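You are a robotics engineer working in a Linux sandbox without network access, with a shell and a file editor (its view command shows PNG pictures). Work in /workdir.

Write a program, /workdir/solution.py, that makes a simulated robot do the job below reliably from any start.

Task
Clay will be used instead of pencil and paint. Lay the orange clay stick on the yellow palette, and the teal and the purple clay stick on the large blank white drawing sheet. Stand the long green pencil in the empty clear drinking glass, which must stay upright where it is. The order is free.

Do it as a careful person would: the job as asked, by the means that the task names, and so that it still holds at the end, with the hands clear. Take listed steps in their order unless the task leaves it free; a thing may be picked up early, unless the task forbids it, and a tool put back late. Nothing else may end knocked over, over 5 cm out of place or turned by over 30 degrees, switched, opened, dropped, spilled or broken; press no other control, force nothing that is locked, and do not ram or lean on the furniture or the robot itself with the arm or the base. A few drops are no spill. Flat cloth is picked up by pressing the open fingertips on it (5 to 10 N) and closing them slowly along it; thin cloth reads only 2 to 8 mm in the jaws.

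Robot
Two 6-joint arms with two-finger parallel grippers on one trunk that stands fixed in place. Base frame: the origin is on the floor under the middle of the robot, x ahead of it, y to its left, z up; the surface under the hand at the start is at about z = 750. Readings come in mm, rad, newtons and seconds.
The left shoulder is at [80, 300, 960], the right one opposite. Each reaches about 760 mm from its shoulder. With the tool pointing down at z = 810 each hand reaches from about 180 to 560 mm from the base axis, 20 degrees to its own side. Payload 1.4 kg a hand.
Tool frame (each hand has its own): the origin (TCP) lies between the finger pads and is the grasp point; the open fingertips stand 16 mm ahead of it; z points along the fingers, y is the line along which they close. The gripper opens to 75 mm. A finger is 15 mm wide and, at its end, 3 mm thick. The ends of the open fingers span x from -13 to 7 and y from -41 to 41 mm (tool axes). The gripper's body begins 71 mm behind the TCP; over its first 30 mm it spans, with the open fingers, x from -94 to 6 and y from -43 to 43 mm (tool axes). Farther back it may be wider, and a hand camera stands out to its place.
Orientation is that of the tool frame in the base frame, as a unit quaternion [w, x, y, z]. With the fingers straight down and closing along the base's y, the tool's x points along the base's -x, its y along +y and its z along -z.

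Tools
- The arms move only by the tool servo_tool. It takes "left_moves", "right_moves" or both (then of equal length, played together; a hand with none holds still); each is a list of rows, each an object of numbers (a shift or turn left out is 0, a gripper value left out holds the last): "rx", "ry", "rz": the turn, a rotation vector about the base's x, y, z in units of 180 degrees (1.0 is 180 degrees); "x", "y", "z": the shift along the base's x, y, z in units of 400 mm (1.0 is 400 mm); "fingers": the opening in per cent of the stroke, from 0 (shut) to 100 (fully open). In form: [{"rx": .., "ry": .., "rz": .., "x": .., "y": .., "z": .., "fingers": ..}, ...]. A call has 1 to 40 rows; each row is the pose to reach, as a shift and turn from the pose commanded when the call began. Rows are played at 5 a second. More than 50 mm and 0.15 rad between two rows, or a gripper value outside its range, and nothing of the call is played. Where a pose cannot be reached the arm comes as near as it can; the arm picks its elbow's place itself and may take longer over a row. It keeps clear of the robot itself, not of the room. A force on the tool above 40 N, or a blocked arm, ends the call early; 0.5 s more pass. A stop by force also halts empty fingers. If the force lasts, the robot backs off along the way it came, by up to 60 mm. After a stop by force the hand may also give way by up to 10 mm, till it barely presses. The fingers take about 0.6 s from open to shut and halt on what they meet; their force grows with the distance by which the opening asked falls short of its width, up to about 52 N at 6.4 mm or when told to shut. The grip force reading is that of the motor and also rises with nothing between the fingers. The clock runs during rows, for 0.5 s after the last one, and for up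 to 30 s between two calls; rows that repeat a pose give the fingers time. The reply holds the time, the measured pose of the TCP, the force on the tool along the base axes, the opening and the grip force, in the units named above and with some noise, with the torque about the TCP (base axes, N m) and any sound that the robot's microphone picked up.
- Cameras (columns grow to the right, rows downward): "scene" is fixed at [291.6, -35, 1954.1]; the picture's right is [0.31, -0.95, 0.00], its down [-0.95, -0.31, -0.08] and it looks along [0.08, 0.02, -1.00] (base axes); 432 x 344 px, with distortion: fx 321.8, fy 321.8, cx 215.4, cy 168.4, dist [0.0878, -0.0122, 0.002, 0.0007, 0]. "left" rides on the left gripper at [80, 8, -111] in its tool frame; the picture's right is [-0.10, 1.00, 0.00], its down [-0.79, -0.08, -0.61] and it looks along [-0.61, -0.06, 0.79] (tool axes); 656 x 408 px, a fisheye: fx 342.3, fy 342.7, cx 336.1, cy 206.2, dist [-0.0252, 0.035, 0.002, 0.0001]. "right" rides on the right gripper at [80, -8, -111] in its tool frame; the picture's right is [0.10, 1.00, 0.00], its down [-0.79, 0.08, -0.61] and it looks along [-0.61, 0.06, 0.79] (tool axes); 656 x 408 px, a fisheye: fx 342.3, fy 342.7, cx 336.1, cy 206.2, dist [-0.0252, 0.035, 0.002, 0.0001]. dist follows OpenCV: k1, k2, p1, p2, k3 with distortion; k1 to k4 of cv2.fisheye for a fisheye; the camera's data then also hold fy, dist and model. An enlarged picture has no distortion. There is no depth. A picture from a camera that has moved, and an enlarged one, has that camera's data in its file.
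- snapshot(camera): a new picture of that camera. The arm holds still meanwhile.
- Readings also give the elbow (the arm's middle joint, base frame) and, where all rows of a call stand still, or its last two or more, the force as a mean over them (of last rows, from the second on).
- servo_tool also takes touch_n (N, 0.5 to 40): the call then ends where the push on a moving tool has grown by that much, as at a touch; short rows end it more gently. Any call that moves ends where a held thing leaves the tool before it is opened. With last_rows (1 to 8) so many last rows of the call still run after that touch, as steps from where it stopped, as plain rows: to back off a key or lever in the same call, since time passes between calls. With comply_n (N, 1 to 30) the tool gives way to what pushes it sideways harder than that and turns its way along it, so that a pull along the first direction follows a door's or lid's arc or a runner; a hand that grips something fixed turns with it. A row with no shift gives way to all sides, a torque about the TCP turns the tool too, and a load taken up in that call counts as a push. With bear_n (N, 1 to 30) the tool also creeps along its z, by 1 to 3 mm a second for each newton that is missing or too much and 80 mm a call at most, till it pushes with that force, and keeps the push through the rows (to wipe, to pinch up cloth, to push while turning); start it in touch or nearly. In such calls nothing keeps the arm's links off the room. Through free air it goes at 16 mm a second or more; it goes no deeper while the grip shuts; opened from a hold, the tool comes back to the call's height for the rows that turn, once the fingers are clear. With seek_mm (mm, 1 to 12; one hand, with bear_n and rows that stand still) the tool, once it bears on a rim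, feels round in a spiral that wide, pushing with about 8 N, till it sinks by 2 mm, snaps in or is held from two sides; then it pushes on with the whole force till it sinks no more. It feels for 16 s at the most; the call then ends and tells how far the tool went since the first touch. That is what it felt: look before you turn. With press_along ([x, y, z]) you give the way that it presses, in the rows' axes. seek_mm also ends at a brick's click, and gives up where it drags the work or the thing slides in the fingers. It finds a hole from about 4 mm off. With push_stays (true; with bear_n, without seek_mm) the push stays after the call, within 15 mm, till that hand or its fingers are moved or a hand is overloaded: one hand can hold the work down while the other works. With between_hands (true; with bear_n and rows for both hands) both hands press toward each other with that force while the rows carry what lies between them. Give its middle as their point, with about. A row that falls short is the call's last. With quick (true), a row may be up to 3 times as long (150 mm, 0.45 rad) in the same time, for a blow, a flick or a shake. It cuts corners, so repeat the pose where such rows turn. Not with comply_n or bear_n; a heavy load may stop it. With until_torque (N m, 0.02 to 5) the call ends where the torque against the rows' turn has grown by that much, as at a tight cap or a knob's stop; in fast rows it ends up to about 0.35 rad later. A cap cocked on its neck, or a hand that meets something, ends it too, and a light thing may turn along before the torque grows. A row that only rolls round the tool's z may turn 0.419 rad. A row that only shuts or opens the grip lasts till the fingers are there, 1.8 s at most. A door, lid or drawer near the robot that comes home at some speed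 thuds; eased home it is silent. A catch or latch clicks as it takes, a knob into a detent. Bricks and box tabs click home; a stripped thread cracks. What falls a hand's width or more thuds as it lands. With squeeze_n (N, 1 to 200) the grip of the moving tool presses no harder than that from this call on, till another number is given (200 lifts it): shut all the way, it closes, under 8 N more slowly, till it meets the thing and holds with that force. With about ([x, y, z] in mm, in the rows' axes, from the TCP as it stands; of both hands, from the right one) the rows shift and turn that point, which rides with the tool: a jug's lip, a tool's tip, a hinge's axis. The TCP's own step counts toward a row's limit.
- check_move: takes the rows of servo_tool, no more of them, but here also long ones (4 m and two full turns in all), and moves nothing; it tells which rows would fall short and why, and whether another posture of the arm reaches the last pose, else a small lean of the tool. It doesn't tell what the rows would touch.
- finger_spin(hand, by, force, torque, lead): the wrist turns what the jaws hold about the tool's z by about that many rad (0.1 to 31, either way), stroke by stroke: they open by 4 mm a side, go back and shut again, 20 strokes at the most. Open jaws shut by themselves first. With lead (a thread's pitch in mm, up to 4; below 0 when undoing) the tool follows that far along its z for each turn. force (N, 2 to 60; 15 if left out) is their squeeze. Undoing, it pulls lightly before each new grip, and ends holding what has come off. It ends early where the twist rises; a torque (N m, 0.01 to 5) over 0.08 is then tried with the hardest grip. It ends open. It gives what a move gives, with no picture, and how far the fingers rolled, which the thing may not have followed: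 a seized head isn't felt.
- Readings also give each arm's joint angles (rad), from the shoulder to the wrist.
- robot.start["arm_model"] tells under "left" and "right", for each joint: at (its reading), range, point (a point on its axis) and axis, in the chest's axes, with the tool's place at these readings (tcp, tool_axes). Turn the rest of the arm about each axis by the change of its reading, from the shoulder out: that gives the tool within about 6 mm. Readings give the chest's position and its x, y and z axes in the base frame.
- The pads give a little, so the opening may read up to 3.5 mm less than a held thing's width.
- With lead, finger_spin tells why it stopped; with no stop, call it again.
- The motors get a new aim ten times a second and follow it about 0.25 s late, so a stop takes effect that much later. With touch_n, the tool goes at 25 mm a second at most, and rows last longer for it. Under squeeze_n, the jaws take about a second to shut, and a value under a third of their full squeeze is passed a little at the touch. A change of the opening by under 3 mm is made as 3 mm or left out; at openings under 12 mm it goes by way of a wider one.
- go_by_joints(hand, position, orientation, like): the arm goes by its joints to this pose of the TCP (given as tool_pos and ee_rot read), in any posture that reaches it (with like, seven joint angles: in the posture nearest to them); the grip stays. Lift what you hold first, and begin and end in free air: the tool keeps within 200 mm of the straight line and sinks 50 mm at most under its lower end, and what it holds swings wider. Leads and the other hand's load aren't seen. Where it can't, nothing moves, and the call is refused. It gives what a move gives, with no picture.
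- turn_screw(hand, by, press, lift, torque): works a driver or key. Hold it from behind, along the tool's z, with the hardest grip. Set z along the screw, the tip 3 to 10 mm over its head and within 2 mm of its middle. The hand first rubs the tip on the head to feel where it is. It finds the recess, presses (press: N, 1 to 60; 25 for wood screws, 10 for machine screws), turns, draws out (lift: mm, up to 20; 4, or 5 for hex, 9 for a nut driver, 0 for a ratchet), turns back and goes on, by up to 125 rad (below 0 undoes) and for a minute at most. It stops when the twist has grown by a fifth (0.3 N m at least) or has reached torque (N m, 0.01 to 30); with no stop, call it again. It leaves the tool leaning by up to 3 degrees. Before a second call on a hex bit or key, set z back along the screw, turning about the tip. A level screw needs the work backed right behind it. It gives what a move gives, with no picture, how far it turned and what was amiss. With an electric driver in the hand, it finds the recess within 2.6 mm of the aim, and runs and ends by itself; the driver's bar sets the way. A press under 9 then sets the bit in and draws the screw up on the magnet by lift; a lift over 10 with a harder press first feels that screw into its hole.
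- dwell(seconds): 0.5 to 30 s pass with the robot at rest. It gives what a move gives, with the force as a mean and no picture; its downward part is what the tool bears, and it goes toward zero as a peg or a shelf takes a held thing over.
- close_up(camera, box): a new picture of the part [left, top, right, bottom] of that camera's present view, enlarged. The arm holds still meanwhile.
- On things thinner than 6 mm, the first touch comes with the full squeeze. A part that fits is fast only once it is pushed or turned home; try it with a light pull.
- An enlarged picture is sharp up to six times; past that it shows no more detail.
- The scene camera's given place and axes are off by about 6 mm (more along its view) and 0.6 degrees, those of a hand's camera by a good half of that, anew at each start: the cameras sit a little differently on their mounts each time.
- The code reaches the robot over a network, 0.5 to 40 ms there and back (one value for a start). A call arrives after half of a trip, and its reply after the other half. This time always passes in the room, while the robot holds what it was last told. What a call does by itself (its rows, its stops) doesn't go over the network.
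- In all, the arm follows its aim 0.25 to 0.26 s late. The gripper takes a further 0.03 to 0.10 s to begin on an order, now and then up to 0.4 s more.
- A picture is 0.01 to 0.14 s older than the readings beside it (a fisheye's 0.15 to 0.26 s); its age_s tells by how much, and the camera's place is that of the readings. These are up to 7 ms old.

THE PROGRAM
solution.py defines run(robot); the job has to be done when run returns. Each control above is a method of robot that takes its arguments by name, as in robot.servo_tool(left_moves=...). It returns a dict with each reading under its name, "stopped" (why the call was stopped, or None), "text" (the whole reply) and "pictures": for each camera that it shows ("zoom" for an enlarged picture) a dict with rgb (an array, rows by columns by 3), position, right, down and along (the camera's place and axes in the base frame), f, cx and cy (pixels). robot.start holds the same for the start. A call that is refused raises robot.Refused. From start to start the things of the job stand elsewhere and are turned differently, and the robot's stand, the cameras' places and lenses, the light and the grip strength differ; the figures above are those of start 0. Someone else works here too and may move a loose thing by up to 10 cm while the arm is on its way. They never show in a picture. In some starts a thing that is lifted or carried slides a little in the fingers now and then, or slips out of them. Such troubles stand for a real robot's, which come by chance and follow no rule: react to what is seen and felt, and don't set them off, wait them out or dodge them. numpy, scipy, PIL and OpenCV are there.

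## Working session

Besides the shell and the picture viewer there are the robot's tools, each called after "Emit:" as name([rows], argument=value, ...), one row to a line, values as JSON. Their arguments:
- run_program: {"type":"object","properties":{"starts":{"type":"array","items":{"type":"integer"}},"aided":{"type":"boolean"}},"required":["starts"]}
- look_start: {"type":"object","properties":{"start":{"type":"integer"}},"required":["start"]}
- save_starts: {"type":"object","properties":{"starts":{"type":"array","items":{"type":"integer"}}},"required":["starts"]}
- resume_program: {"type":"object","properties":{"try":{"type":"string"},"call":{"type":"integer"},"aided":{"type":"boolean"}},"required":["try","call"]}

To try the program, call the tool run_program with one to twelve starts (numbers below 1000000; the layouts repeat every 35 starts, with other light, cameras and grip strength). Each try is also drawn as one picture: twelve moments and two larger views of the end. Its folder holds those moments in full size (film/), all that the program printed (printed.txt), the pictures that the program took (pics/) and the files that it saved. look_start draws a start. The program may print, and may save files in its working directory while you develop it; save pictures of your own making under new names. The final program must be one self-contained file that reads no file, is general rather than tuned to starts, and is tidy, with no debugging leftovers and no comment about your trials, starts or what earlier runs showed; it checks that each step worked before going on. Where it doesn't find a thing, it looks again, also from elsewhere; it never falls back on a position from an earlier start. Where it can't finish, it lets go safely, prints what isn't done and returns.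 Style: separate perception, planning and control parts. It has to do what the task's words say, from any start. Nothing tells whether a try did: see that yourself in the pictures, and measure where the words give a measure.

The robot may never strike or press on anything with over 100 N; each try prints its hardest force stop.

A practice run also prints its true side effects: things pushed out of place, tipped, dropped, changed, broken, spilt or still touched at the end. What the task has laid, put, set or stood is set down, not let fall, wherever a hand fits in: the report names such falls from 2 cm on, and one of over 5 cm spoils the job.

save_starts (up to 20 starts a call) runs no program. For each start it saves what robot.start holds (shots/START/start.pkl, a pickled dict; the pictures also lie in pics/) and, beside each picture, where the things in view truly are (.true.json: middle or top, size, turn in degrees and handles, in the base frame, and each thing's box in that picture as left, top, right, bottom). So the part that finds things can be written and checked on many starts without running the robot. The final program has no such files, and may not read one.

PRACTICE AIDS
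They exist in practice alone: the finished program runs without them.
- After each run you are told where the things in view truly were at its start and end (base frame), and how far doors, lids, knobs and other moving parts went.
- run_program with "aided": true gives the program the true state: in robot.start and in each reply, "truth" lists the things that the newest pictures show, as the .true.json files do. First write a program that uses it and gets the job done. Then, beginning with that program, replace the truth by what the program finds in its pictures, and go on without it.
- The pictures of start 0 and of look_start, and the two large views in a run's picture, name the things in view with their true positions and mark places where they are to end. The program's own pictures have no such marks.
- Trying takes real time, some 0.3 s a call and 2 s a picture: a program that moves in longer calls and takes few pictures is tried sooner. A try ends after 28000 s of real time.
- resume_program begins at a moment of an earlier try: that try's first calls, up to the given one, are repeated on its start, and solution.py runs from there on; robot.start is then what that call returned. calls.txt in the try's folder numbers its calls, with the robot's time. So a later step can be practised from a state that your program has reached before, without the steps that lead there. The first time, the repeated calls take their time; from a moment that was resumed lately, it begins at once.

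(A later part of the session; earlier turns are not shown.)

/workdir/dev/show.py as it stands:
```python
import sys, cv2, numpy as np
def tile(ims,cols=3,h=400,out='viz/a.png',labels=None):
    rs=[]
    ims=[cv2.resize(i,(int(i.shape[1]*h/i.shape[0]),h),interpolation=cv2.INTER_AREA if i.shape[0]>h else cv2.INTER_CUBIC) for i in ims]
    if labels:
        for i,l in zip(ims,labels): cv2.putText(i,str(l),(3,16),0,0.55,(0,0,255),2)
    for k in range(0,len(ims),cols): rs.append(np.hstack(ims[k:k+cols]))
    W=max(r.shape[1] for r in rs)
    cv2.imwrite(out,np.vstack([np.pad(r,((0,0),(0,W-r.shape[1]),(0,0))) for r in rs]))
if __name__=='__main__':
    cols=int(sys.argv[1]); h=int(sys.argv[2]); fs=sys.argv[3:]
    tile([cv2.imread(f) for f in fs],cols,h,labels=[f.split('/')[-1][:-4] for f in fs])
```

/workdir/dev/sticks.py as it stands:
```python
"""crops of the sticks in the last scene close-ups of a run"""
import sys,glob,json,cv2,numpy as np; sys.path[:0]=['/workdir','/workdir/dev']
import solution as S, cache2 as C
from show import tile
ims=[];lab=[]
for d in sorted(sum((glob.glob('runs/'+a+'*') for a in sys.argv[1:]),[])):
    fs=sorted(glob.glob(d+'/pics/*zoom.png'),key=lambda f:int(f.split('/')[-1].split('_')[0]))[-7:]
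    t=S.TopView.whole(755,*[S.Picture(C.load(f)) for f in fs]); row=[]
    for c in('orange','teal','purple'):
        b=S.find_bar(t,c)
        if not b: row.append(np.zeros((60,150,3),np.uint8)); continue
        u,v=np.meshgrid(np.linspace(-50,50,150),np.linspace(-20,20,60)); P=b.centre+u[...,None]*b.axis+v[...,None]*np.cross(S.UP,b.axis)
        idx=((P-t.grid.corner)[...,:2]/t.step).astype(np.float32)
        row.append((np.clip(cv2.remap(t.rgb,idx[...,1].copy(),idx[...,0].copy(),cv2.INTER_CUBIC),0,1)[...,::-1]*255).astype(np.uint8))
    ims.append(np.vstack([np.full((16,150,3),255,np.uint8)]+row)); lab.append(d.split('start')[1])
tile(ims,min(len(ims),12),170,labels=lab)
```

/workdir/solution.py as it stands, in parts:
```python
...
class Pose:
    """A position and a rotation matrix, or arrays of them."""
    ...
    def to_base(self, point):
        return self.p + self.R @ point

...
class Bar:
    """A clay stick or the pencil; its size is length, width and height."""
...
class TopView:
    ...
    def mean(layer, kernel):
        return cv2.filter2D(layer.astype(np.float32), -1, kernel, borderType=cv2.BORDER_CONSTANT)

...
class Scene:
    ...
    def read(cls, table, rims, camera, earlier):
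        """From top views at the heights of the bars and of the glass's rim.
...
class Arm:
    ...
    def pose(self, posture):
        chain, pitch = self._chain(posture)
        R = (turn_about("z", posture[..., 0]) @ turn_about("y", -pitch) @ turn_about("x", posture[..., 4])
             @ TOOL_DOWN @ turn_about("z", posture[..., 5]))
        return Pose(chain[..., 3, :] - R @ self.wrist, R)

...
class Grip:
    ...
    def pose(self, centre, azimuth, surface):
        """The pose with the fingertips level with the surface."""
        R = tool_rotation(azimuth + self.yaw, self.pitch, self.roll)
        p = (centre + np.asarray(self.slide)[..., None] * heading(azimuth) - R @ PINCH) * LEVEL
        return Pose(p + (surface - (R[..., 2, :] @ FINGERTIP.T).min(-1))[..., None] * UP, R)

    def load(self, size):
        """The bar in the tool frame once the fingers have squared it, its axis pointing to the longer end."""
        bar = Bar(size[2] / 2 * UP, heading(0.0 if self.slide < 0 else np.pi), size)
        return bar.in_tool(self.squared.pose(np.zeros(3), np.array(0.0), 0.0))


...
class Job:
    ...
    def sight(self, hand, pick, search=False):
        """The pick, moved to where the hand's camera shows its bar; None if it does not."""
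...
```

View /workdir/viz/a.png

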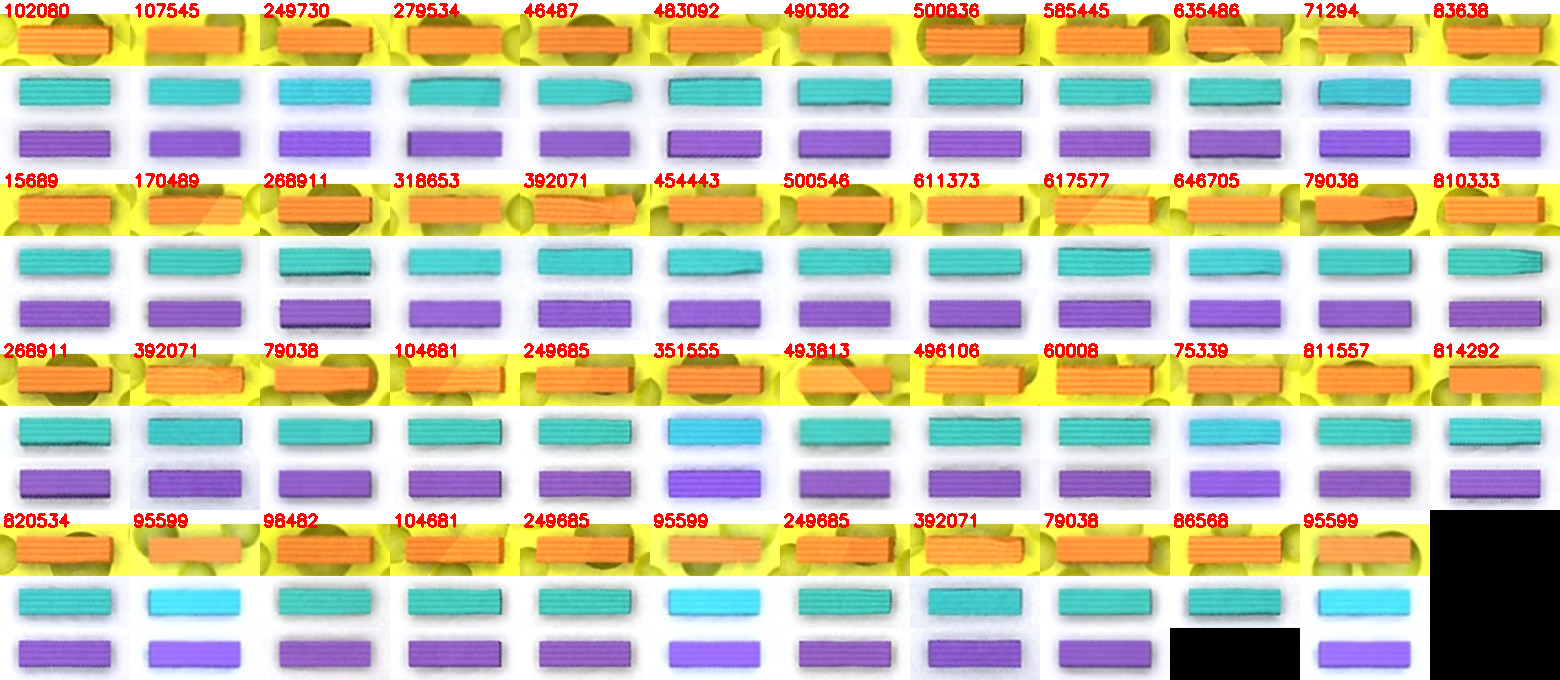

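```bash
cd /workdir && ls runs/029_start346495/pics | grep -E "(left|right).png" | sort -n | head -16 | tr '\n' ' '; cat > /tmp/crop.py <<'E'
import sys,cv2; sys.path[:0]=['/workdir/dev']
from show import tile
fs=sys.argv[2:]
tile([cv2.imread('/workdir/runs/'+f+'.png')[60:260,220:460] for f in fs],int(sys.argv[1]),300,labels=[f.split('start')[1].replace('/pics/',':') for f in fs])
E
python /tmp/crop.py 4 029_start84231/pics/{099,116,122,135,148}_left 029_start346495/pics/{083,088,098}_left 2>&1 | tail -1; grep -h -E "choose\(\) = Pick\((teal|orange)" runs/02[48]*/trace.txt runs/027*249685/trace.txt runs/027*104681/trace.txt | sed 's/Bar.*\],s/ s/' | cut -c1-90
```

```text
000_left.png 000_right.png 026_left.png 032_left.png 042_left.png 054_left.png 080_left.png 086_left.png 097_left.png 111_left.png 133_right.png 144_right.png 148_right.png 157_right.png 167_right.png 191_right.png TypeError: 'NoneType' object is not subscriptable
 66 choose() = Pick(teal,left,cost3.6,c83, s-20 p32 r0 y0 m13 surf750.0)
113 choose() = Pick(orange,right,cost7.3,c36, s24 p-24 r0 y-14 m9 surf750.0)
 66 choose() = Pick(teal,left,cost3.7,c101, s-20 p0 r0 y0 m13 surf750.0)
119 choose() = Pick(orange,left,cost26.5,c8, s-20 p40 r13 y0 m6 surf750.0)
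 75 choose() = Pick(teal,left,cost3.6,c74, s-24 p22 r0 y0 m13 surf750.0)
119 choose() = Pick(orange,right,cost7.0,c38, s24 p-24 r0 y-14 m13 surf750.0)
 62 choose() = Pick(teal,left,cost3.3,c76, s-24 p22 r0 y0 m13 surf750.0)
104 choose() = Pick(orange,right,cost4.5,c45, s20 p-24 r0 y-14 m13 surf750.0)
 60 choose() = Pick(teal,left,cost3.3,c98, s-20 p0 r0 y0 m13 surf750.0)
109 choose() = Pick(orange,left,cost26.2,c8, s-20 p40 r13 y0 m6 surf750.0)
 73 choose() = Pick(teal,left,cost3.3,c89, s-20 p32 r0 y0 m13 surf750.0)
136 choose() = Pick(orange,right,cost6.6,c38, s24 p-24 r0 y-14 m13 surf750.0)
 73 choose() = Pick(orange,right,cost1.3,c50, s0 p12 r0 y0 m13 surf750.0)
117 choose() = Pick(teal,left,cost3.3,c77, s-20 p32 r0 y0 m13 surf750.0)
 69 choose() = Pick(orange,right,cost1.8,c51, s0 p32 r0 y0 m13 surf750.0)
117 choose() = Pick(teal,left,cost3.5,c48, s-20 p32 r0 y0 m13 surf750.0)
 62 choose() = Pick(teal,left,cost3.3,c75, s-24 p22 r0 y0 m13 surf750.0)
105 choose() = Pick(orange,right,cost4.6,c44, s20 p-24 r0 y-14 m13 surf750.0)
 71 choose() = Pick(teal,left,cost4.0,c73, s-20 p32 r0 y0 m13 surf750.0)
136 choose() = Pick(orange,right,cost9.5,c28, s-8 p40 r7 y0 m9 surf750.0)
```

```bash
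cd /workdir && python /tmp/crop.py 4 029_start84231/pics/{099,116,122,135,148}_left 029_start346495/pics/{086,097,111}_left
```

```text
(no output)
```

View /workdir/viz/a.png

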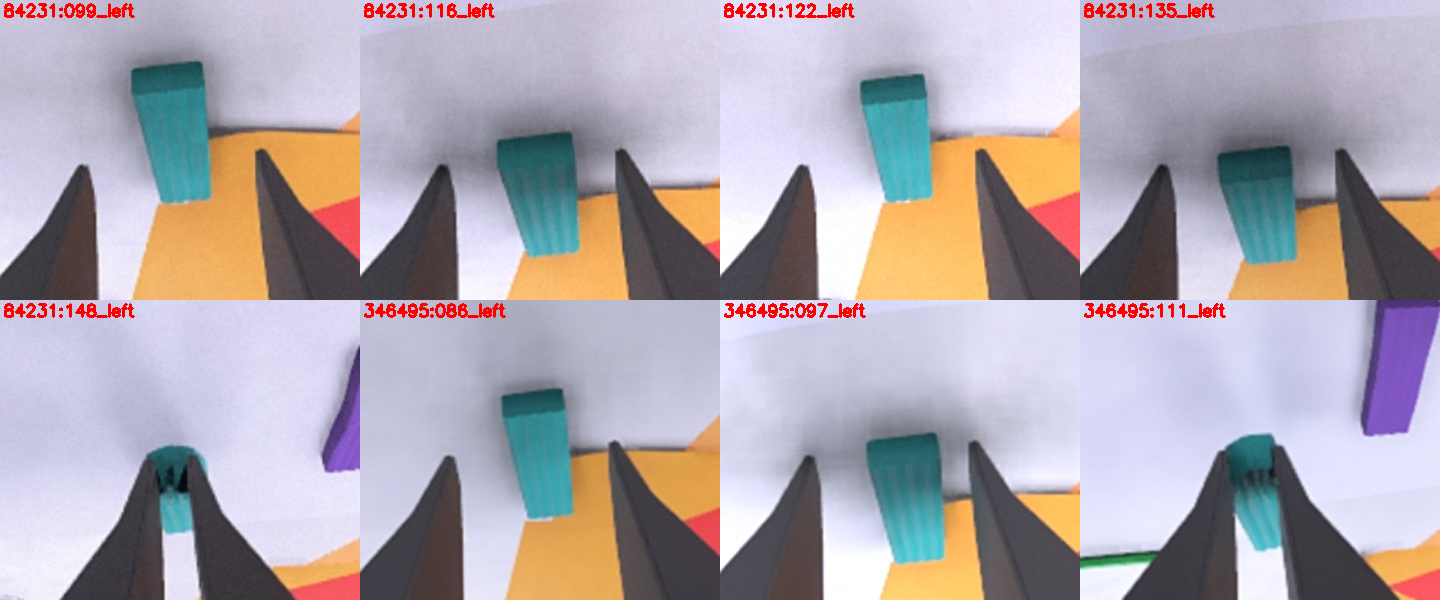

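```bash
cd /workdir; cat > dev/t_dent.py <<'E'
import re,glob,sys,pickle,numpy as np; sys.path[:0]=['/workdir']
import solution as S
from scipy.spatial.transform import Rotation
rows=[]
for d in sorted(glob.glob('runs/0*')):
    if d[5:8]<(sys.argv[1] if len(sys.argv)>1 else '014'): continue
    try: T=open(d+'/trace.txt').read().split('\n'); L=pickle.load(open(d+'/log.pkl','rb'))
    except Exception: continue
    for k,l in enumerate(T):
        if not re.match(r'\s*\d+ +grip\(',l): continue
        s=next(x for x in T[k::-1] if 'sight(' in x)
        P=re.findall(r'Pick\((\w+),(\w+),.*?Bar(\[.*?\])(\[.*?\]),\s?s(-?\d+) p(-?\d+) r(-?\d+) y(-?\d+).*?surf([\d.]+)\)',s)
        c,h,cen,ax,sl,pi,ro,ya,sf=P[-1]
        if c=='green': continue
        i=int(l.split()[0]); j=int(s.split()[0]); pose=lambda st:S.Pose(np.array(st[h+'_tool_pos']),Rotation.from_quat(np.roll(st[h+'_ee_rot'],-1)).as_matrix())
        st=lambda i:next(x[2] for x in L[i::-1] if x[0]=='servo_tool')
        g=pose(st(i-1)); low=min(g.to_base(t)[2] for t in S.FINGERTIP)
        slide=(g.to_base(S.PINCH)-np.array(eval(cen)))@np.array(eval(ax))
        G=[];n=i
        while n<len(L) and not(L[n][0]=='servo_tool' and L[n][1].get(h+'_moves',[{}])[0].get('fingers',0)>0):
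            if L[n][0]=='servo_tool': G.append((L[n][2][h+'_finger_gap'],L[n][2][h+'_gripper_force']))
            n+=1
        rows.append((G[-1][0],d[6:].replace('_start',':'),c[:2],int(pi),int(ro),round(slide),round(low-float(P[0][-1]),1),round(low-float(sf),1),[x[0] for x in G[:4]],G[1][1]))
print(len(rows)); 
for r in sorted(rows)[:22]: print(*r)
a=np.array([(r[0],abs(r[3]),abs(r[5]),r[6],r[7],r[9]) for r in rows]); print(np.percentile(a,[5,25,50,75,95],axis=0).round(1))
a=a[a[:,0]>5]; print(np.corrcoef(a.T)[0].round(2))
for lo,hi in((0,15),(15,28),(28,45)):
    for s0,s1 in((0,12),(12,21),(21,40)):
        b=a[(a[:,1]>=lo)&(a[:,1]<hi)&(a[:,2]>=s0)&(a[:,2]<s1)]
        if len(b): print('pitch',lo,hi,'slide',s0,s1,len(b),b[:,0].mean().round(1),(b[:,0]<16).sum())
E
python dev/t_dent.py | sed 's/np.float64//g'
```

```text
157
10.4 17:167 or 0 0 -1 1.7 -4.0 [19.3, 14.8, 12.1, 9.5] 13.5
12.9 24:392071 or 40 13 -17 0.3 3.5 [16.4, 16.4, 12.9, 12.9] 3.1
13.9 16:167 or 32 0 -18 0.9 -1.5 [17.1, 16.9, 14.0, 13.9] 3.5
14.8 28:392071 or 40 13 -16 0.3 3.1 [17.9, 17.9, 14.8, 14.8] 3.8
15.1 15:164 te 0 0 -24 1.2 0.8 [18.4, 18.4, 18.4, 15.1] 2.9
15.2 18:205 or -24 0 20 2.5 1.6 [18.2, 18.1, 18.1, 18.1] 3.3
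15.2 18:208 pu 12 0 0 0.6 -1.6 [19.1, 19.1, 19.1, 19.1] 3.2
15.9 16:174 te 40 0 -24 1.2 7.0 [19.2, 16.2, 16.2, 15.9] 5.9
16.0 24:79038 or -24 0 23 0.8 1.3 [18.8, 18.8, 18.8, 18.8] 2.9
16.1 27:95599 or -12 7 -17 0.1 2.3 [19.2, 19.2, 16.4, 16.4] 3.1
16.3 18:176 or 40 13 -20 0.1 4.0 [16.5, 16.5, 16.3, 16.3] 4.3
16.8 16:101 or 0 7 1 0.3 3.3 [17.0, 17.0, 16.8, 16.8] 7.4
16.8 16:174 or 22 0 2 1.0 0.4 [17.1, 17.1, 16.8, 16.8] 6.2
17.0 16:101 or 0 0 -1 1.1 3.2 [17.0, 17.0, 17.0, 17.0] 5.3
17.0 28:249685 te 22 0 -24 1.3 3.2 [17.2, 17.0, 17.0, 17.0] 4.9
17.1 15:161 te 32 0 -16 1.3 -1.0 [17.4, 17.1, 17.1, 17.1] 5.4
17.1 18:183 te 32 0 -15 1.3 1.0 [17.4, 17.4, 17.1, 17.1] 5.0
17.1 27:104681 or 40 7 -5 0.1 3.1 [17.5, 17.5, 17.5, 17.5] 4.9
17.1 27:104681 te 32 0 -16 1.6 0.9 [17.1, 17.1, 17.1, 17.1] 5.4
17.2 14:151 te 32 0 -16 1.1 -0.0 [17.6, 17.2, 17.2, 17.2] 5.0
17.2 18:181 te 32 0 -17 2.5 1.5 [17.3, 17.2, 17.2, 17.2] 3.9
17.2 18:204 te 40 0 -24 0.8 -0.4 [17.5, 17.5, 17.2, 17.2] 5.2
[[16.   0.   0.   0.3 -3.8  3.3]
 [17.6 12.   2.   0.7 -1.2  4. ]
 [18.  22.   5.   1.   0.6  4.7]
 [18.7 32.  17.   1.1  2.6  5.4]
 [18.9 40.  23.2  1.6  4.1  6.4]]
[ 1.   -0.22 -0.26 -0.04 -0.05 -0.34]
pitch 0 15 slide 0 12 70 18.2 2
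pitch 0 15 slide 12 21 4 17.8 0
pitch 0 15 slide 21 40 3 17.4 1
pitch 15 28 slide 0 12 13 18.2 0
pitch 15 28 slide 12 21 7 17.7 1
pitch 15 28 slide 21 40 12 17.7 0
pitch 28 45 slide 0 12 7 18.0 0
pitch 28 45 slide 12 21 35 17.4 3
pitch 28 45 slide 21 40 6 17.5 1
```

```bash
cd /workdir && sed -i 's/\[x\[0\] for x in G\[:4\]\],G\[1\]\[1\]))/" ".join(f"{a}\/{b}" for a,b in G[:11]),G[1][1]))/; s/\[:22\]/[:12]+sorted(rows)[-3:]/' dev/t_dent.py && python dev/t_dent.py | head -16 | sed 's/np.float64//g' | cut -c1-190; grep -n "snapshot" runs/029_start84231/calls.txt | sed -n 9,11p; grep -n "snapshot" runs/029_start346495/calls.txt | sed -n 6,8p
```

```text
157
10.4 17:167 or 0 0 -1 1.7 -4.0 19.3/3.0 14.8/13.5 12.1/17.3 9.5/27.7 10.4/7.4 10.4/7.7 10.4/7.9 10.4/7.8 10.4/7.3 10.4/7.5 10.4/8.3 13.5
12.9 24:392071 or 40 13 -17 0.3 3.5 16.4/3.8 16.4/3.1 12.9/4.4 12.9/4.3 12.9/3.7 12.9/3.7 12.9/3.6 12.9/3.3 12.9/3.5 12.9/3.9 12.9/3.5 3.1
13.9 16:167 or 32 0 -18 0.9 -1.5 17.1/3.7 16.9/3.5 14.0/5.5 13.9/4.4 13.9/4.8 13.9/4.2 13.9/4.8 13.9/4.0 13.9/4.4 13.9/4.6 13.9/4.8 3.5
14.8 28:392071 or 40 13 -16 0.3 3.1 17.9/3.0 17.9/3.8 14.8/5.1 14.8/4.7 14.8/4.4 14.8/5.4 14.8/4.5 14.8/4.3 14.8/4.4 14.8/4.6 14.8/4.3 3.8
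15.1 15:164 te 0 0 -24 1.2 0.8 18.4/3.7 18.4/2.9 18.4/3.5 15.1/4.9 15.1/5.1 15.1/5.3 15.1/4.8 15.1/5.2 15.1/5.7 15.1/5.4 2.9
15.2 18:205 or -24 0 20 2.5 1.6 18.2/3.1 18.1/3.3 18.1/3.5 18.1/3.0 18.1/3.4 18.1/3.3 18.1/3.1 18.1/2.8 18.1/3.0 18.1/2.8 15.2/7.2 3.3
15.2 18:208 pu 12 0 0 0.6 -1.6 19.1/3.0 19.1/3.2 19.1/2.8 19.1/3.2 19.1/3.1 19.1/3.0 19.1/3.4 19.1/2.8 19.1/3.0 15.6/12.6 15.2/5.4 3.2
15.9 16:174 te 40 0 -24 1.2 7.0 19.2/3.1 16.2/5.9 16.2/5.6 15.9/4.7 15.9/4.8 15.9/4.3 15.9/4.0 15.9/3.9 15.9/4.0 15.9/4.0 15.9/4.1 5.9
16.0 24:79038 or -24 0 23 0.8 1.3 18.8/3.4 18.8/2.9 18.8/3.3 18.8/3.5 18.8/3.7 18.8/3.4 18.8/2.7 18.8/2.9 18.8/3.2 18.8/3.1 16.0/7.8 2.9
16.1 27:95599 or -12 7 -17 0.1 2.3 19.2/3.3 19.2/3.1 16.4/6.6 16.4/5.7 16.1/5.3 16.1/5.5 16.1/5.7 16.1/5.1 16.1/4.7 16.1/5.7 16.4/5.8 3.1
16.3 18:176 or 40 13 -20 0.1 4.0 16.5/4.4 16.5/4.3 16.3/3.4 16.3/3.9 16.3/3.8 16.3/3.5 16.3/3.3 16.3/3.0 16.3/3.7 16.3/3.7 16.3/4.0 4.3
16.8 16:101 or 0 7 1 0.3 3.3 17.0/8.1 17.0/7.4 16.8/7.2 16.8/7.4 16.8/6.8 16.8/6.7 16.8/6.4 16.8/6.8 16.8/7.0 16.8/5.8 16.8/6.5 7.4
19.0 24:79038 pu 0 0 5 0.9 -2.0 19.3/3.6 19.3/3.4 19.0/3.3 19.0/2.8 19.0/2.9 19.0/3.2 19.0/3.6 19.0/3.0 19.0/3.5 19.0/2.8 19.0/2.8 3.4
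19.1 14:149 or 22 0 6 1.0 3.2 19.1/3.5 19.1/4.0 19.1/3.3 19.1/3.2 19.1/3.3 19.1/3.3 19.1/3.3 19.1/2.9 19.1/3.2 19.1/3.5 19.1/3.3 4.0
19.2 15:57 te 0 0 -17 0.8 3.0 19.2/3.1 19.2/3.4 19.2/2.9 19.2/2.9 19.2/3.6 19.2/2.7 19.2/2.4 19.2/3.2 19.2/3.3 19.2/3.1 19.2/3.3 3.4
106:106 108.3 s snapshot
118:118 116.8 s snapshot
129:129 130.6 s snapshot
75:75 82.0 s snapshot
85:85 88.9 s snapshot
96:96 101.5 s snapshot
```

```bash
cd /workdir && cmp solution.py /tmp/solution_029.py && echo same && wc -l solution.py src/*.py && cat src/30_control.py
```

```text
same
  1899 solution.py
   210 src/00_base.py
   628 src/10_perception.py
   123 src/20_arm.py
   377 src/21_planning.py
   170 src/30_control.py
   391 src/40_task.py
  3798 total


# ---------------------------------------------------------------- control

FREE_STEP, CARRY_STEP, FINE_STEP, TURN_STEP = 32.0, 20.0, 8.0, 0.1
FEEL_STEP, LIGHT_TOUCH, FIRM_TOUCH = 3.0, 2.0, 4.5
STICK_SQUEEZE, PENCIL_SQUEEZE = 5.0, 20.0
RELEASE, EMPTY_GAP = 15.0, 1.2
MOST_OVERDRIVE = 30.0


class Link:
    """The connection to the robot, with its newest readings."""

    def __init__(self, robot):
        self.robot, self.readings = robot, robot.start

    def wait(self, seconds):
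        self.readings = self.robot.dwell(seconds=seconds)

    def servo(self, **arguments):
        try:
            self.readings = self.robot.servo_tool(**arguments)
        except self.robot.Refused as refusal:
            raise Trouble(f"a move was refused: {refusal}") from refusal
        if self.readings["stopped"]:
            raise Trouble(f"a move was stopped: {self.readings['stopped']}")


def resampled(path, step):
    """The path in even steps that are short enough for rows, beginning with its first pose."""
    effort = np.maximum(norm(np.diff(path.p, axis=0)) / step, norm(path[1:].turn_from(path[:-1])) / TURN_STEP)
    along = np.r_[0, np.cumsum(effort + 1e-4)]
    marks = np.linspace(0, along[-1], int(np.ceil(along[-1])) + 1)
    return Pose(np.stack([np.interp(marks, along, values) for values in path.p.T], -1),
                Slerp(along, Rotation.from_matrix(path.R))(marks).as_matrix())


class Hand:
    """Moves one hand. The soft arm lags behind its commands, so every move is reckoned from the measured pose.

    The overdrive is how far the command has gone on downward while the hand stood; freed, the hand would sink by that.
    """

    def __init__(self, link, name):
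        self.link, self.name, self.arm = link, name, Arm(link.robot.start, name)
        self.load = None
        self.overdrive = 0.0

    @property
    def pose(self):
        w, x, y, z = self.link.readings[f"{self.name}_ee_rot"]
        return Pose(np.array(self.link.readings[f"{self.name}_tool_pos"], float),
                    Rotation.from_quat([x, y, z, w]).as_matrix())

    @property
    def gap(self):
        return self.link.readings[f"{self.name}_finger_gap"]

    @property
    def squeezes(self):
        return self.link.readings[f"{self.name}_gripper_force"] > 1.0

    @property
    def upward_force(self):
        return self.link.readings[f"{self.name}_wrist_force"][2]

    @property
    def outline(self):
        return self.arm.hand_balls(self.gap, self.load)

    def balls(self, in_tool):
        return self.arm.balls(self.arm.posture(self.pose), in_tool)

    def holds(self, bar):
        return EMPTY_GAP < self.gap < max(bar.size[1:]) + 5

    def _play(self, rows, **options):
        self.link.servo(**{f"{self.name}_moves": rows}, **options)
        if self.load and not self.holds(self.load):
            raise Trouble("the load has left the fingers")

    def follow(self, path, step=None):
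        poses = resampled(Pose.joined(self.pose, path), step or (CARRY_STEP if self.load else FREE_STEP))
        for first in range(0, len(poses.p) - 1, 40):
            part = poses[first + 1:first + 41]
            values = np.hstack([(part.p - poses.p[first]) / 400, part.turn_from(poses[first]) / np.pi])
            self._play([dict(zip(("x", "y", "z", "rx", "ry", "rz"), row)) for row in values.tolist()])
        risen = self.pose.p[2] - poses.p[0, 2]
        self.overdrive = max(max(self.overdrive - 2 * abs(risen), 0.0) + self.pose.p[2] - poses.p[-1, 2], 0.0)

    def shift(self, shift):
        self.follow(self.pose.shifted(shift), FINE_STEP)

    def ease_off(self):
        self.shift(self.overdrive * UP)

    def travel(self, legs):
        for leg in legs:
            if norm(np.ptp(leg.p, axis=0)) > 3 or norm(leg[-1].turn_from(leg[0])) > 0.03:
                self.follow(leg)
        if legs and not self.is_at(legs[-1][-1], 35):
            raise Trouble("the hand did not arrive")

    def is_at(self, goal, tolerance):
        lever = max(norm(self.load.points()).max(), 80.0) if self.load else 80.0
        return norm(goal.p - self.pose.p) < tolerance and norm(goal.turn_from(self.pose)) < tolerance / lever

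    def settle(self, goal, tolerance, limit=12.0):
        """Go straight to a pose nearby, and correct what friction leaves; a miss by over the limit is trouble."""
        for _ in range(4):
            if self.is_at(goal, tolerance) or (self.overdrive > MOST_OVERDRIVE and goal.p[2] < self.pose.p[2]):
                break
            self.follow(goal, FINE_STEP)
        if not self.is_at(goal, limit):
            self.ease_off()
            raise Trouble("the hand does not get to its place")

    def touch_down(self, goal, press, deepest):
        """Sink onto whatever lies at about the goal, till the command is so many mm ahead of the hand.

        Friction also halts the hand, and shows as a force; so a halt counts later if it is early or the force is low.
        Returns how far above the goal the hand was stopped; it goes no farther below it than the given depth.
        """
        self.settle(goal.shifted(10 * UP), 3.5, limit=18.0)
        pressed = 0.0
        for _ in range(30):
            before, force = self.pose.p, self.upward_force
            height = before[2] - goal.p[2]
            early = np.clip(height - 1, 0, 7)
            enough = min(press, early) if force > 5.5 else press + early if force > 2.5 else 18.0
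            if pressed >= enough or height < -deepest:
                break
            self.shift(-FEEL_STEP * UP + (0.0 if pressed else 0.5) * (goal.p - before) * LEVEL)
            sunk = max(before[2] - self.pose.p[2], 0)
            pressed = pressed + FEEL_STEP - sunk if sunk < FEEL_STEP / 2 and self.upward_force > 0.3 else 0.0
        self.ease_off()
        return height

    def lift(self):
        self.settle(self.pose.shifted(CARRY_HEIGHT * UP), 7)

    def rise_to(self, z):
        """Creep up till the hand is no lower than that."""
        for _ in range(4):
            if self.pose.p[2] < z:
                self.shift(2.0 * UP)

    def set_opening(self, opening):
        self.load = None
        self._play([{"fingers": 100 * min(opening / FULL_OPENING, 1.0)}])

    def release(self):
        """Open a little. Fingers that catch in a hollow on the way close halfway again, so as not to lift it."""
        before = self.gap
        self.set_opening(before + RELEASE)
        if self.gap < min(before + RELEASE, FULL_OPENING) - 3:
            self.set_opening((before + self.gap) / 2)

    def grip(self, load):
        """Shut the fingers on a bar. If they come much closer than it is thick, they have only its point or edge."""
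        squeeze = PENCIL_SQUEEZE if load.size == PENCIL_SIZE else STICK_SQUEEZE
        for _ in range(4):
            before = self.gap
            self._play([{"fingers": 0.0}], squeeze_n=squeeze)
            if before - self.gap < 1.0:
                break
        if not self.holds(load) or self.gap < 0.6 * min(load.size[1:]):
            raise Trouble("the fingers did not get hold of it")
        self.load = load
```

```bash
cd /workdir && cat src/40_task.py
```

```text
# ---------------------------------------------------------------- the job

NAMES = {"orange": "orange clay stick", "teal": "teal clay stick", "purple": "purple clay stick", "green": "pencil"}
MOST_ROUNDS, MOST_SEARCHES, MOST_DELIVERIES = 24, 2, 3
# How far below its expected height a hand feels for a surface.
DEEPEST_ON_TABLE, DEEPEST_OVER_HOLLOWS, DEEPEST_IN_GLASS = 25.0, 3.0, 18.0


class Job:
    """Looks, picks the next thing, brings it to its goal, and looks again, till all is seen to be done."""

    def __init__(self, robot):
        self.link = Link(robot)
        self.hands = {name: Hand(self.link, name) for name in HANDS}
        self.eyes = Eyes(robot, list(self.hands.values()))
        self.scene = Scene()
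        self.table = None
        self.pick = None
        self.sightings = {}
        self.to_redo = set()
        self.attempts, self.searches = Counter(), Counter()
        self.deliveries = 0

    def planner(self, hand):
        other, = (other for other in self.hands.values() if other is not hand)
        return Planner(hand.arm, other.balls(HAND_HULL), self.eyes.overview.position, self.scene)

    def travel(self, hand, *goals):
        """Go to the first of the poses to which a clear way leads, and tell which one that is."""
        for index, goal in enumerate(goals):
            legs = self.planner(hand).route(hand.pose, goal, hand.outline, 4.0 if hand.load else 0.0)
            if legs:
                hand.travel(legs)
                return index
        raise Trouble("there is no clear way")

    # Looking

    def stand_clear(self, points):
        """Park the arms where they hide few of the points."""
        for hand in self.hands.values():
            hand.travel(self.planner(hand).way_to_park(hand.pose, points, hand.outline))

    def survey(self):
        """Look at the places of the things, and at the whole table if that does not show them all."""
        table, rims = TopView.whole(BAR_LEVEL), TopView.whole(RIM_LEVEL)
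        everywhere = self.eyes.workspace()
        known = everywhere[self.scene.covers(everywhere)]
        for wanted in (known, everywhere) if len(known) > 3 else (everywhere,):
            for _ in range(3):
                wanted = wanted[~table.sees(wanted)]
                if len(wanted) < 3:
                    break
                self.stand_clear(wanted)
                for picture in self.eyes.close_ups(wanted):
                    table.add(picture)
                    rims.add(picture)
                if table.sees(wanted).sum() < 3:
                    break
            scene = Scene.read(table, rims, self.eyes.overview.position, self.scene)
            if scene.complete or self.holder():
                break
        if self.scene.glass and not scene.glass:
            self.scene = replace(self.scene, glass=self.look_at_glass())
        self.scene, self.table = scene.filled_in(self.scene, self.sightings), table
        if not scene.has("sheet") and not self.holder():
            self.search_for_sheet()

    def overlook(self, point, earlier):
        """A picture of that point by a hand's camera, fitted to the survey; its pose joins the earlier ones."""
        goals = [(self.planner(hand).lookout(point, earlier), hand) for hand in self.hands.values()]
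        for goal, hand in sorted((pair for pair in goals if pair[0]), key=lambda pair: pair[0].cost):
            legs = self.planner(hand).route(hand.pose, goal.pose, hand.outline)
            if legs:
                hand.travel(legs)
                earlier.append(goal.pose)
                picture = self.eyes.from_hand(hand)
                picture.position += offset_between(TopView.whole(BAR_LEVEL, picture), self.table, point)
                self.stand_clear(self.scene.landmarks())
                return picture
        return None

    def search_for_sheet(self):
        """In bright light only the hands' cameras tell the sheet from the table. Each look asks for less."""
        expected, earlier, finds = self.scene.likely_sheet(self.table), [], []
        for least_score in (0.19, 0.15, 0.11) + (() if self.scene.has("sheet") else (0.0,)):
            picture = self.overlook(expected, earlier)
            if not picture:
                return
            finds.append(find_sheet(TopView.whole(BAR_LEVEL, picture), self.table, expected, play=3))
            score, sheet = max(finds, key=lambda find: find[0])
            if score > least_score:
                self.scene = self.scene.with_areas(sheet=sheet)
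                return

    def search_for(self, name):
        """Look over the table with the hands' cameras, first where the scene camera shows nothing."""
        x, y = combinations([200.0, 380.0, 560.0], np.linspace(-400, 560, 5))
        points = np.stack([x, y, np.full_like(x, TABLE_Z)], -1)
        hidden = self.table.points(~self.table.seen)[::200]
        for point in sorted(points, key=lambda point: -(norm(hidden - point) < 150).sum()):
            picture = self.overlook(point, [])
            if not picture:
                continue
            if name == "green" and self.scene.is_done(name) and green_length_in(picture, self.scene.glass) > 50:
                self.to_redo.discard(name)
                return
            glimpse = Scene.glimpse(picture, point)
            if glimpse.has(name):
                self.scene = self.scene.filled_in(glimpse, {})
                self.sightings.update({colour: bar for colour, bar in glimpse.bars.items() if colour == name})
                return
        raise Trouble(f"the {NAMES.get(name, name)} is not to be seen")

    def sight(self, hand, pick, search=False):
        """The pick, moved to where the hand's camera shows its bar; None if it does not."""
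        picture, size = self.eyes.from_hand(hand), pick.bar.size
        bar = replace(pick.bar, centre=pick.bar.centre * LEVEL + (pick.surface + size[2] / 2) * UP)
        sizes = [size]
        if search:
            bar = (find_bar(TopView.around(bar.centre, 150, 0.8, picture), pick.colour, 0.2) or bar).facing(bar.axis)
            sizes += [other for other in possible_sizes(pick.colour) if other != size]
        fits = (fit_outline(picture, pick.colour, replace(bar, size=size), pick.grip.slide) for size in sizes)
        return next((replace(pick, bar=fit, surface=fit.centre[2] - fit.size[2] / 2) for fit in fits if fit), None)

    def look_at_glass(self):
        """The glass near its known place: as before if the arms hide it, and None if it no longer stands there."""
        glass = self.scene.glass
        view = TopView.around(glass.rim, 150, 1.0, self.eyes.close_up(glass.rim, 4))
        return find_glass(view) or (None if view.sees(glass.rim_points()).mean() > 0.9 else glass)

    def check_glass(self):
        """Make sure that the glass is still where the plans have it."""
        glass = self.scene.glass
        found = glass and self.look_at_glass()
        if glass and (not found or norm(found.foot - glass.foot) > 12):
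            self.scene = replace(self.scene, glass=found or glass)
            raise Trouble("the glass is not where it was")

    def recalibrate(self, shift):
        self.eyes.shift = self.eyes.shift + shift * LEVEL
        self.scene = self.scene.shifted(shift * LEVEL)

    # Picking

    def undone(self):
        return [colour for colour in GOALS if colour in self.to_redo or not self.scene.is_done(colour)]

    def holder(self):
        return next((hand for hand in self.hands.values() if hand.load), None)

    def handicap(self, pick):
        """The pencil comes last, as it makes the glass a bigger obstacle; what has failed often is put off too."""
        tries = [sum(count for kind, count in self.attempts.items() if kind[:n] == pick.kind[:n]) for n in (1, 2, 3)]
        return 35.0 * (pick.colour == "green") + np.maximum(np.array(tries) - [2, 2, 1], 0) @ [2.0, 2.0, 3.0]

    def choose(self):
        best = None
        for colour, hand in product(self.undone(), self.hands.values()):
            if self.scene.has(colour, GOALS[colour]):
                best = self.planner(hand).best_pick(colour, self.handicap, best.cost if best else np.inf) or best
        return best

    def approach(self, hand, pick):
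        """Hover over the bar and see it from there. A great difference may be a move or an error of either camera."""
        hand.set_opening(pick.opening + 20)
        for attempt in range(4):
            self.travel(hand, hover(pick.pose, HIGH_HOVER))
            seen = self.sight(hand, pick, search=True)
            self.sightings.pop(pick.colour, None)
            if not seen:
                break
            if seen.bar.size != pick.bar.size:
                self.sightings[pick.colour] = seen.bar
                raise Trouble(f"the {NAMES[pick.colour]} lies on another side")
            shift = (seen.pose.p - pick.pose.p) * LEVEL
            tolerance = np.clip(pick.clearance - 12, 10, 20 if self.eyes.shift.any() else 30)
            if norm(shift) < tolerance and seen.bar.axis @ pick.bar.axis > np.cos(0.2):
                self.check_glass()
                return seen
            if attempt == 0 or norm(shift) > 30:
                self.sightings[pick.colour], before = seen.bar, self.scene
                self.survey()
                if norm(shift) > 65 or not self.scene.agrees_with(before):
                    break
            self.recalibrate(0.65 * shift)
            pick = replace(pick, bar=seen.bar.shifted(-0.35 * shift))
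        raise Trouble(f"things round the {NAMES[pick.colour]} are not where they were")

    def straddle(self, hand, pick, surface):
        """Bring the open fingers down on both sides of the bar; the result has the height at which they touched.

        The camera tells distances less well than directions; so fingers that get down to the surface have a say too.
        """
        deepest = DEEPEST_ON_TABLE if surface == TABLE_Z else DEEPEST_OVER_HOLLOWS
        hand.set_opening(pick.opening)
        for _ in range(4):
            hand.settle(hover(pick.pose, LOW_HOVER), 4)
            aimed, pick = pick, self.sight(hand, pick)
            if not pick or norm(pick.pose.p - aimed.pose.p) > 28:
                raise Trouble(f"the {NAMES[aimed.colour]} has moved")
            camera = hand.pose.to_base(HAND_CAMERA)
            felt = replace(pick, surface=pick.surface + hand.touch_down(pick.pose, FIRM_TOUCH, deepest))
            is_down = felt.surface < surface + 5
            pick = self.sight(hand, felt) or (pick.brought_onto(felt.surface, camera) if is_down else felt)
            if is_down and not pick.is_met_at(hand.pose):
                pick = pick.brought_onto((pick.surface + felt.surface) / 2, hand.pose.to_base(HAND_CAMERA))
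            if pick.is_met_at(hand.pose):
                return replace(pick.taken_at(hand.pose), surface=felt.surface)
        raise Trouble(f"the fingers do not get round the {NAMES[pick.colour]}")

    def fetch(self, planned):
        hand = self.hands[planned.hand]
        self.attempts[planned.kind] += 1
        self.pick = pick = self.straddle(hand, self.approach(hand, planned), planned.surface)
        surveyed = self.scene.bars[pick.colour].facing(pick.bar.axis)
        self.recalibrate(pick.bar.at(pick.grip.slide) - surveyed.at(pick.grip.slide))
        if pick.grip.roll:
            rise = (pick.opening - pick.bar.size[1]) / 2 * abs(pick.grip.roll)
            hand.shift(-(rise + (4.0 if pick.colour == "green" else 0.0)) * UP)
        elif pick.colour != "green":
            hand.rise_to(pick.pose.p[2] + 1)
        hand.grip(pick.grip.load(pick.bar.size))
        hand.lift()

    # Putting down

    def set_down(self, hand, pose):
        hand.touch_down(pose, LIGHT_TOUCH, DEEPEST_OVER_HOLLOWS)
        hand.release()
        hand.lift()

    def lay_stick(self, hand):
        goal = GOALS[self.pick.colour]
        spot = self.planner(hand).spot(self.pick, self.scene.areas[goal])
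        if not spot:
            raise Trouble(f"no spot on the {goal} is within reach")
        self.travel(hand, spot.pose.shifted((CARRY_HEIGHT - 8) * UP))
        stick = hand.load.in_base(spot.pose)
        view = TopView.around(stick.centre, 70, 1.0, self.eyes.from_hand(hand))
        if not is_free(view, stick, self.pick.colour):
            raise Trouble(f"the spot on the {goal} has changed")
        self.check_glass()
        self.set_down(hand, spot.pose)

    def measure_pencil(self, hand):
        """Correct the held pencil's direction and the glass's place by one picture that shows both."""
        glass, pencil = self.scene.glass, hand.load.in_base(hand.pose)
        picture = self.eyes.close_up(glass.rim, 5)
        view = TopView.around(glass.rim, 110, 0.8, picture)
        found = find_glass(view, 0.45)
        if norm(found.foot - glass.foot) > 10 if found else view.sees(glass.rim_points()).mean() > 0.5:
            self.check_glass()
            raise Trouble("the glass's rim is not where it was")
        end = find_pencil_end(picture, pencil)
        if end is None:
            raise Trouble("the pencil's low end is not to be seen")
        held_at = pencil.at(-abs(self.pick.grip.slide))
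        axis = unit(end - held_at)
        hand.load = Bar(held_at + axis * abs(self.pick.grip.slide), axis, pencil.size).in_tool(hand.pose)
        self.scene = replace(self.scene, glass=found or glass)

    def aim_pencil(self, hand):
        """Bring the pencil's low end over the middle of the glass; the result is the way into it."""
        ways = [way for _, way in self.planner(hand).insertions(hand.load)[:60:15]]
        ways = ways[self.deliveries - 1:] + ways[:self.deliveries - 1]
        self.check_glass()
        way = ways[self.travel(hand, *(way.pose(hand.load, self.scene.glass, 0.0).shifted(ARRIVAL) for way in ways))]
        for _ in range(5):
            hand.settle(way.pose(hand.load, self.scene.glass, 0.0), 4)
            self.measure_pencil(hand)
            if norm((hand.load.in_base(hand.pose).at(PENCIL_SIZE[0] / 2) - self.scene.glass.rim) * LEVEL) < 8.5:
                return way
        raise Trouble("the pencil does not come to rest over the glass")

    def stand_pencil(self, hand):
        way = self.aim_pencil(hand)
        *steps, seated = (way.pose(hand.load, self.scene.glass, share) for share in (0.0, 0.35, 0.7, 1.0))
        room, = self.planner(hand).clearance_at(Pose.joined(seated), hand.arm.hand_balls(PENCIL_RELEASE))
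        try:
            for step in steps:
                hand.settle(step, 5)
            if hand.touch_down(seated, LIGHT_TOUCH, min(room - 5, DEEPEST_IN_GLASS)) > 25:
                raise Trouble("the pencil does not reach the bottom of the glass")
        except Trouble:
            self.drop_lost_load(hand)
            hand.follow(Pose.joined(steps[0], *(step for step in steps if step.p[2] > hand.pose.p[2]))[::-1], FINE_STEP)
            raise
        raised, drawn_back = withdrawal(hand.pose)
        hand.set_opening(PENCIL_RELEASE)
        self.scene = replace(self.scene, pencil_stands=True)
        hand.settle(raised, 7)
        hand.follow(drawn_back, FINE_STEP)
        if green_length_in(self.eyes.from_hand(hand), self.scene.glass) < 20:
            self.to_redo.add("green")
            raise Trouble("the pencil is not to be seen in the glass")

    # The whole

    def raise_hands(self):
        """Straight up, over all that may stand on the table."""
        for hand in self.hands.values():
            hand.follow(hand.pose.shifted(max(PARK_HEIGHT - hand.pose.p[2], 0) * UP))

    def drop_lost_load(self, hand):
        """What has slipped is to be put down anew. A pencil lost near the glass may be in it till it is seen to lie."""
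        if hand.load and not hand.holds(hand.load):
            hand.load = None
            self.to_redo.add(self.pick.colour)
            if self.pick.colour == "green" and self.scene.glass.distance(hand.pose.p) < PENCIL_SIZE[0]:
                self.scene = replace(self.scene, pencil_stands=True)

    def recover(self):
        """After trouble, find out what the fingers still hold, and bring the hands off the table."""
        if self.holder():
            self.link.wait(1.5)
        for hand in self.hands.values():
            self.drop_lost_load(hand)
            if hand.pose.p[2] < TABLE_Z + CARRY_HEIGHT:
                if hand.squeezes and not hand.load:
                    hand.release()
                hand.lift()

    def put_back(self, hand):
        """Lay what is held where it was taken, best with the fingers square to the table; or else on a bare spot."""
        squared = replace(self.pick, grip=replace(self.pick.grip, roll=0.0))
        spot = self.planner(hand).spot(self.pick, area_of(self.table, bare_table(self.table), TABLE_Z))
        poses = [place.pose for place in (squared, self.pick, spot) if place]
        self.set_down(hand, poses[self.travel(hand, *(pose.shifted(CARRY_HEIGHT * UP) for pose in poses))])

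    def advance(self):
        """Bring one thing to its goal; False if there is no way to begin."""
        if not self.holder():
            for name in ("glass", "palette", *self.undone()):
                if not self.scene.has(name) and self.searches[name] < MOST_SEARCHES:
                    self.searches[name] += 1
                    self.search_for(name)
                    return True
            pick = self.choose()
            if not pick:
                return False
            self.deliveries = 0
            self.fetch(pick)
        self.deliveries += 1
        if self.deliveries > MOST_DELIVERIES or self.planner(self.holder()).finish_cost(self.pick) == np.inf:
            self.attempts[self.pick.kind] += 1
            self.deliveries = 0
            self.put_back(self.holder())
        else:
            (self.stand_pencil if self.pick.colour == "green" else self.lay_stick)(self.holder())
        self.to_redo.discard(self.pick.colour)
        return True

    def work(self):
        """Whatever goes wrong in one round, the next begins with a fresh look."""
        idle = 0
        for _ in range(MOST_ROUNDS):
            try:
                if self.table is None:
                    self.raise_hands()
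                self.recover()
                self.survey()
                if not self.holder() and not self.undone():
                    return
                idle = 0 if self.advance() else idle + 1
                if idle > 1:
                    return
            except Exception as trouble:
                print(f"Looking again: {trouble}.")

    def wind_up(self):
        """Put back what is still held, take the hands away, and tell what is not done."""
        for _ in range(3):
            try:
                self.recover()
                if self.holder():
                    self.put_back(self.holder())
                self.stand_clear(self.scene.landmarks())
                break
            except Exception as trouble:
                print(f"Could not clear away: {trouble}.")
        for colour in self.undone():
            print(f"Not done: the {NAMES[colour]} has not been seen at the {GOALS[colour]}.")


def run(robot):
    job = Job(robot)
    job.work()
    job.wind_up()
```

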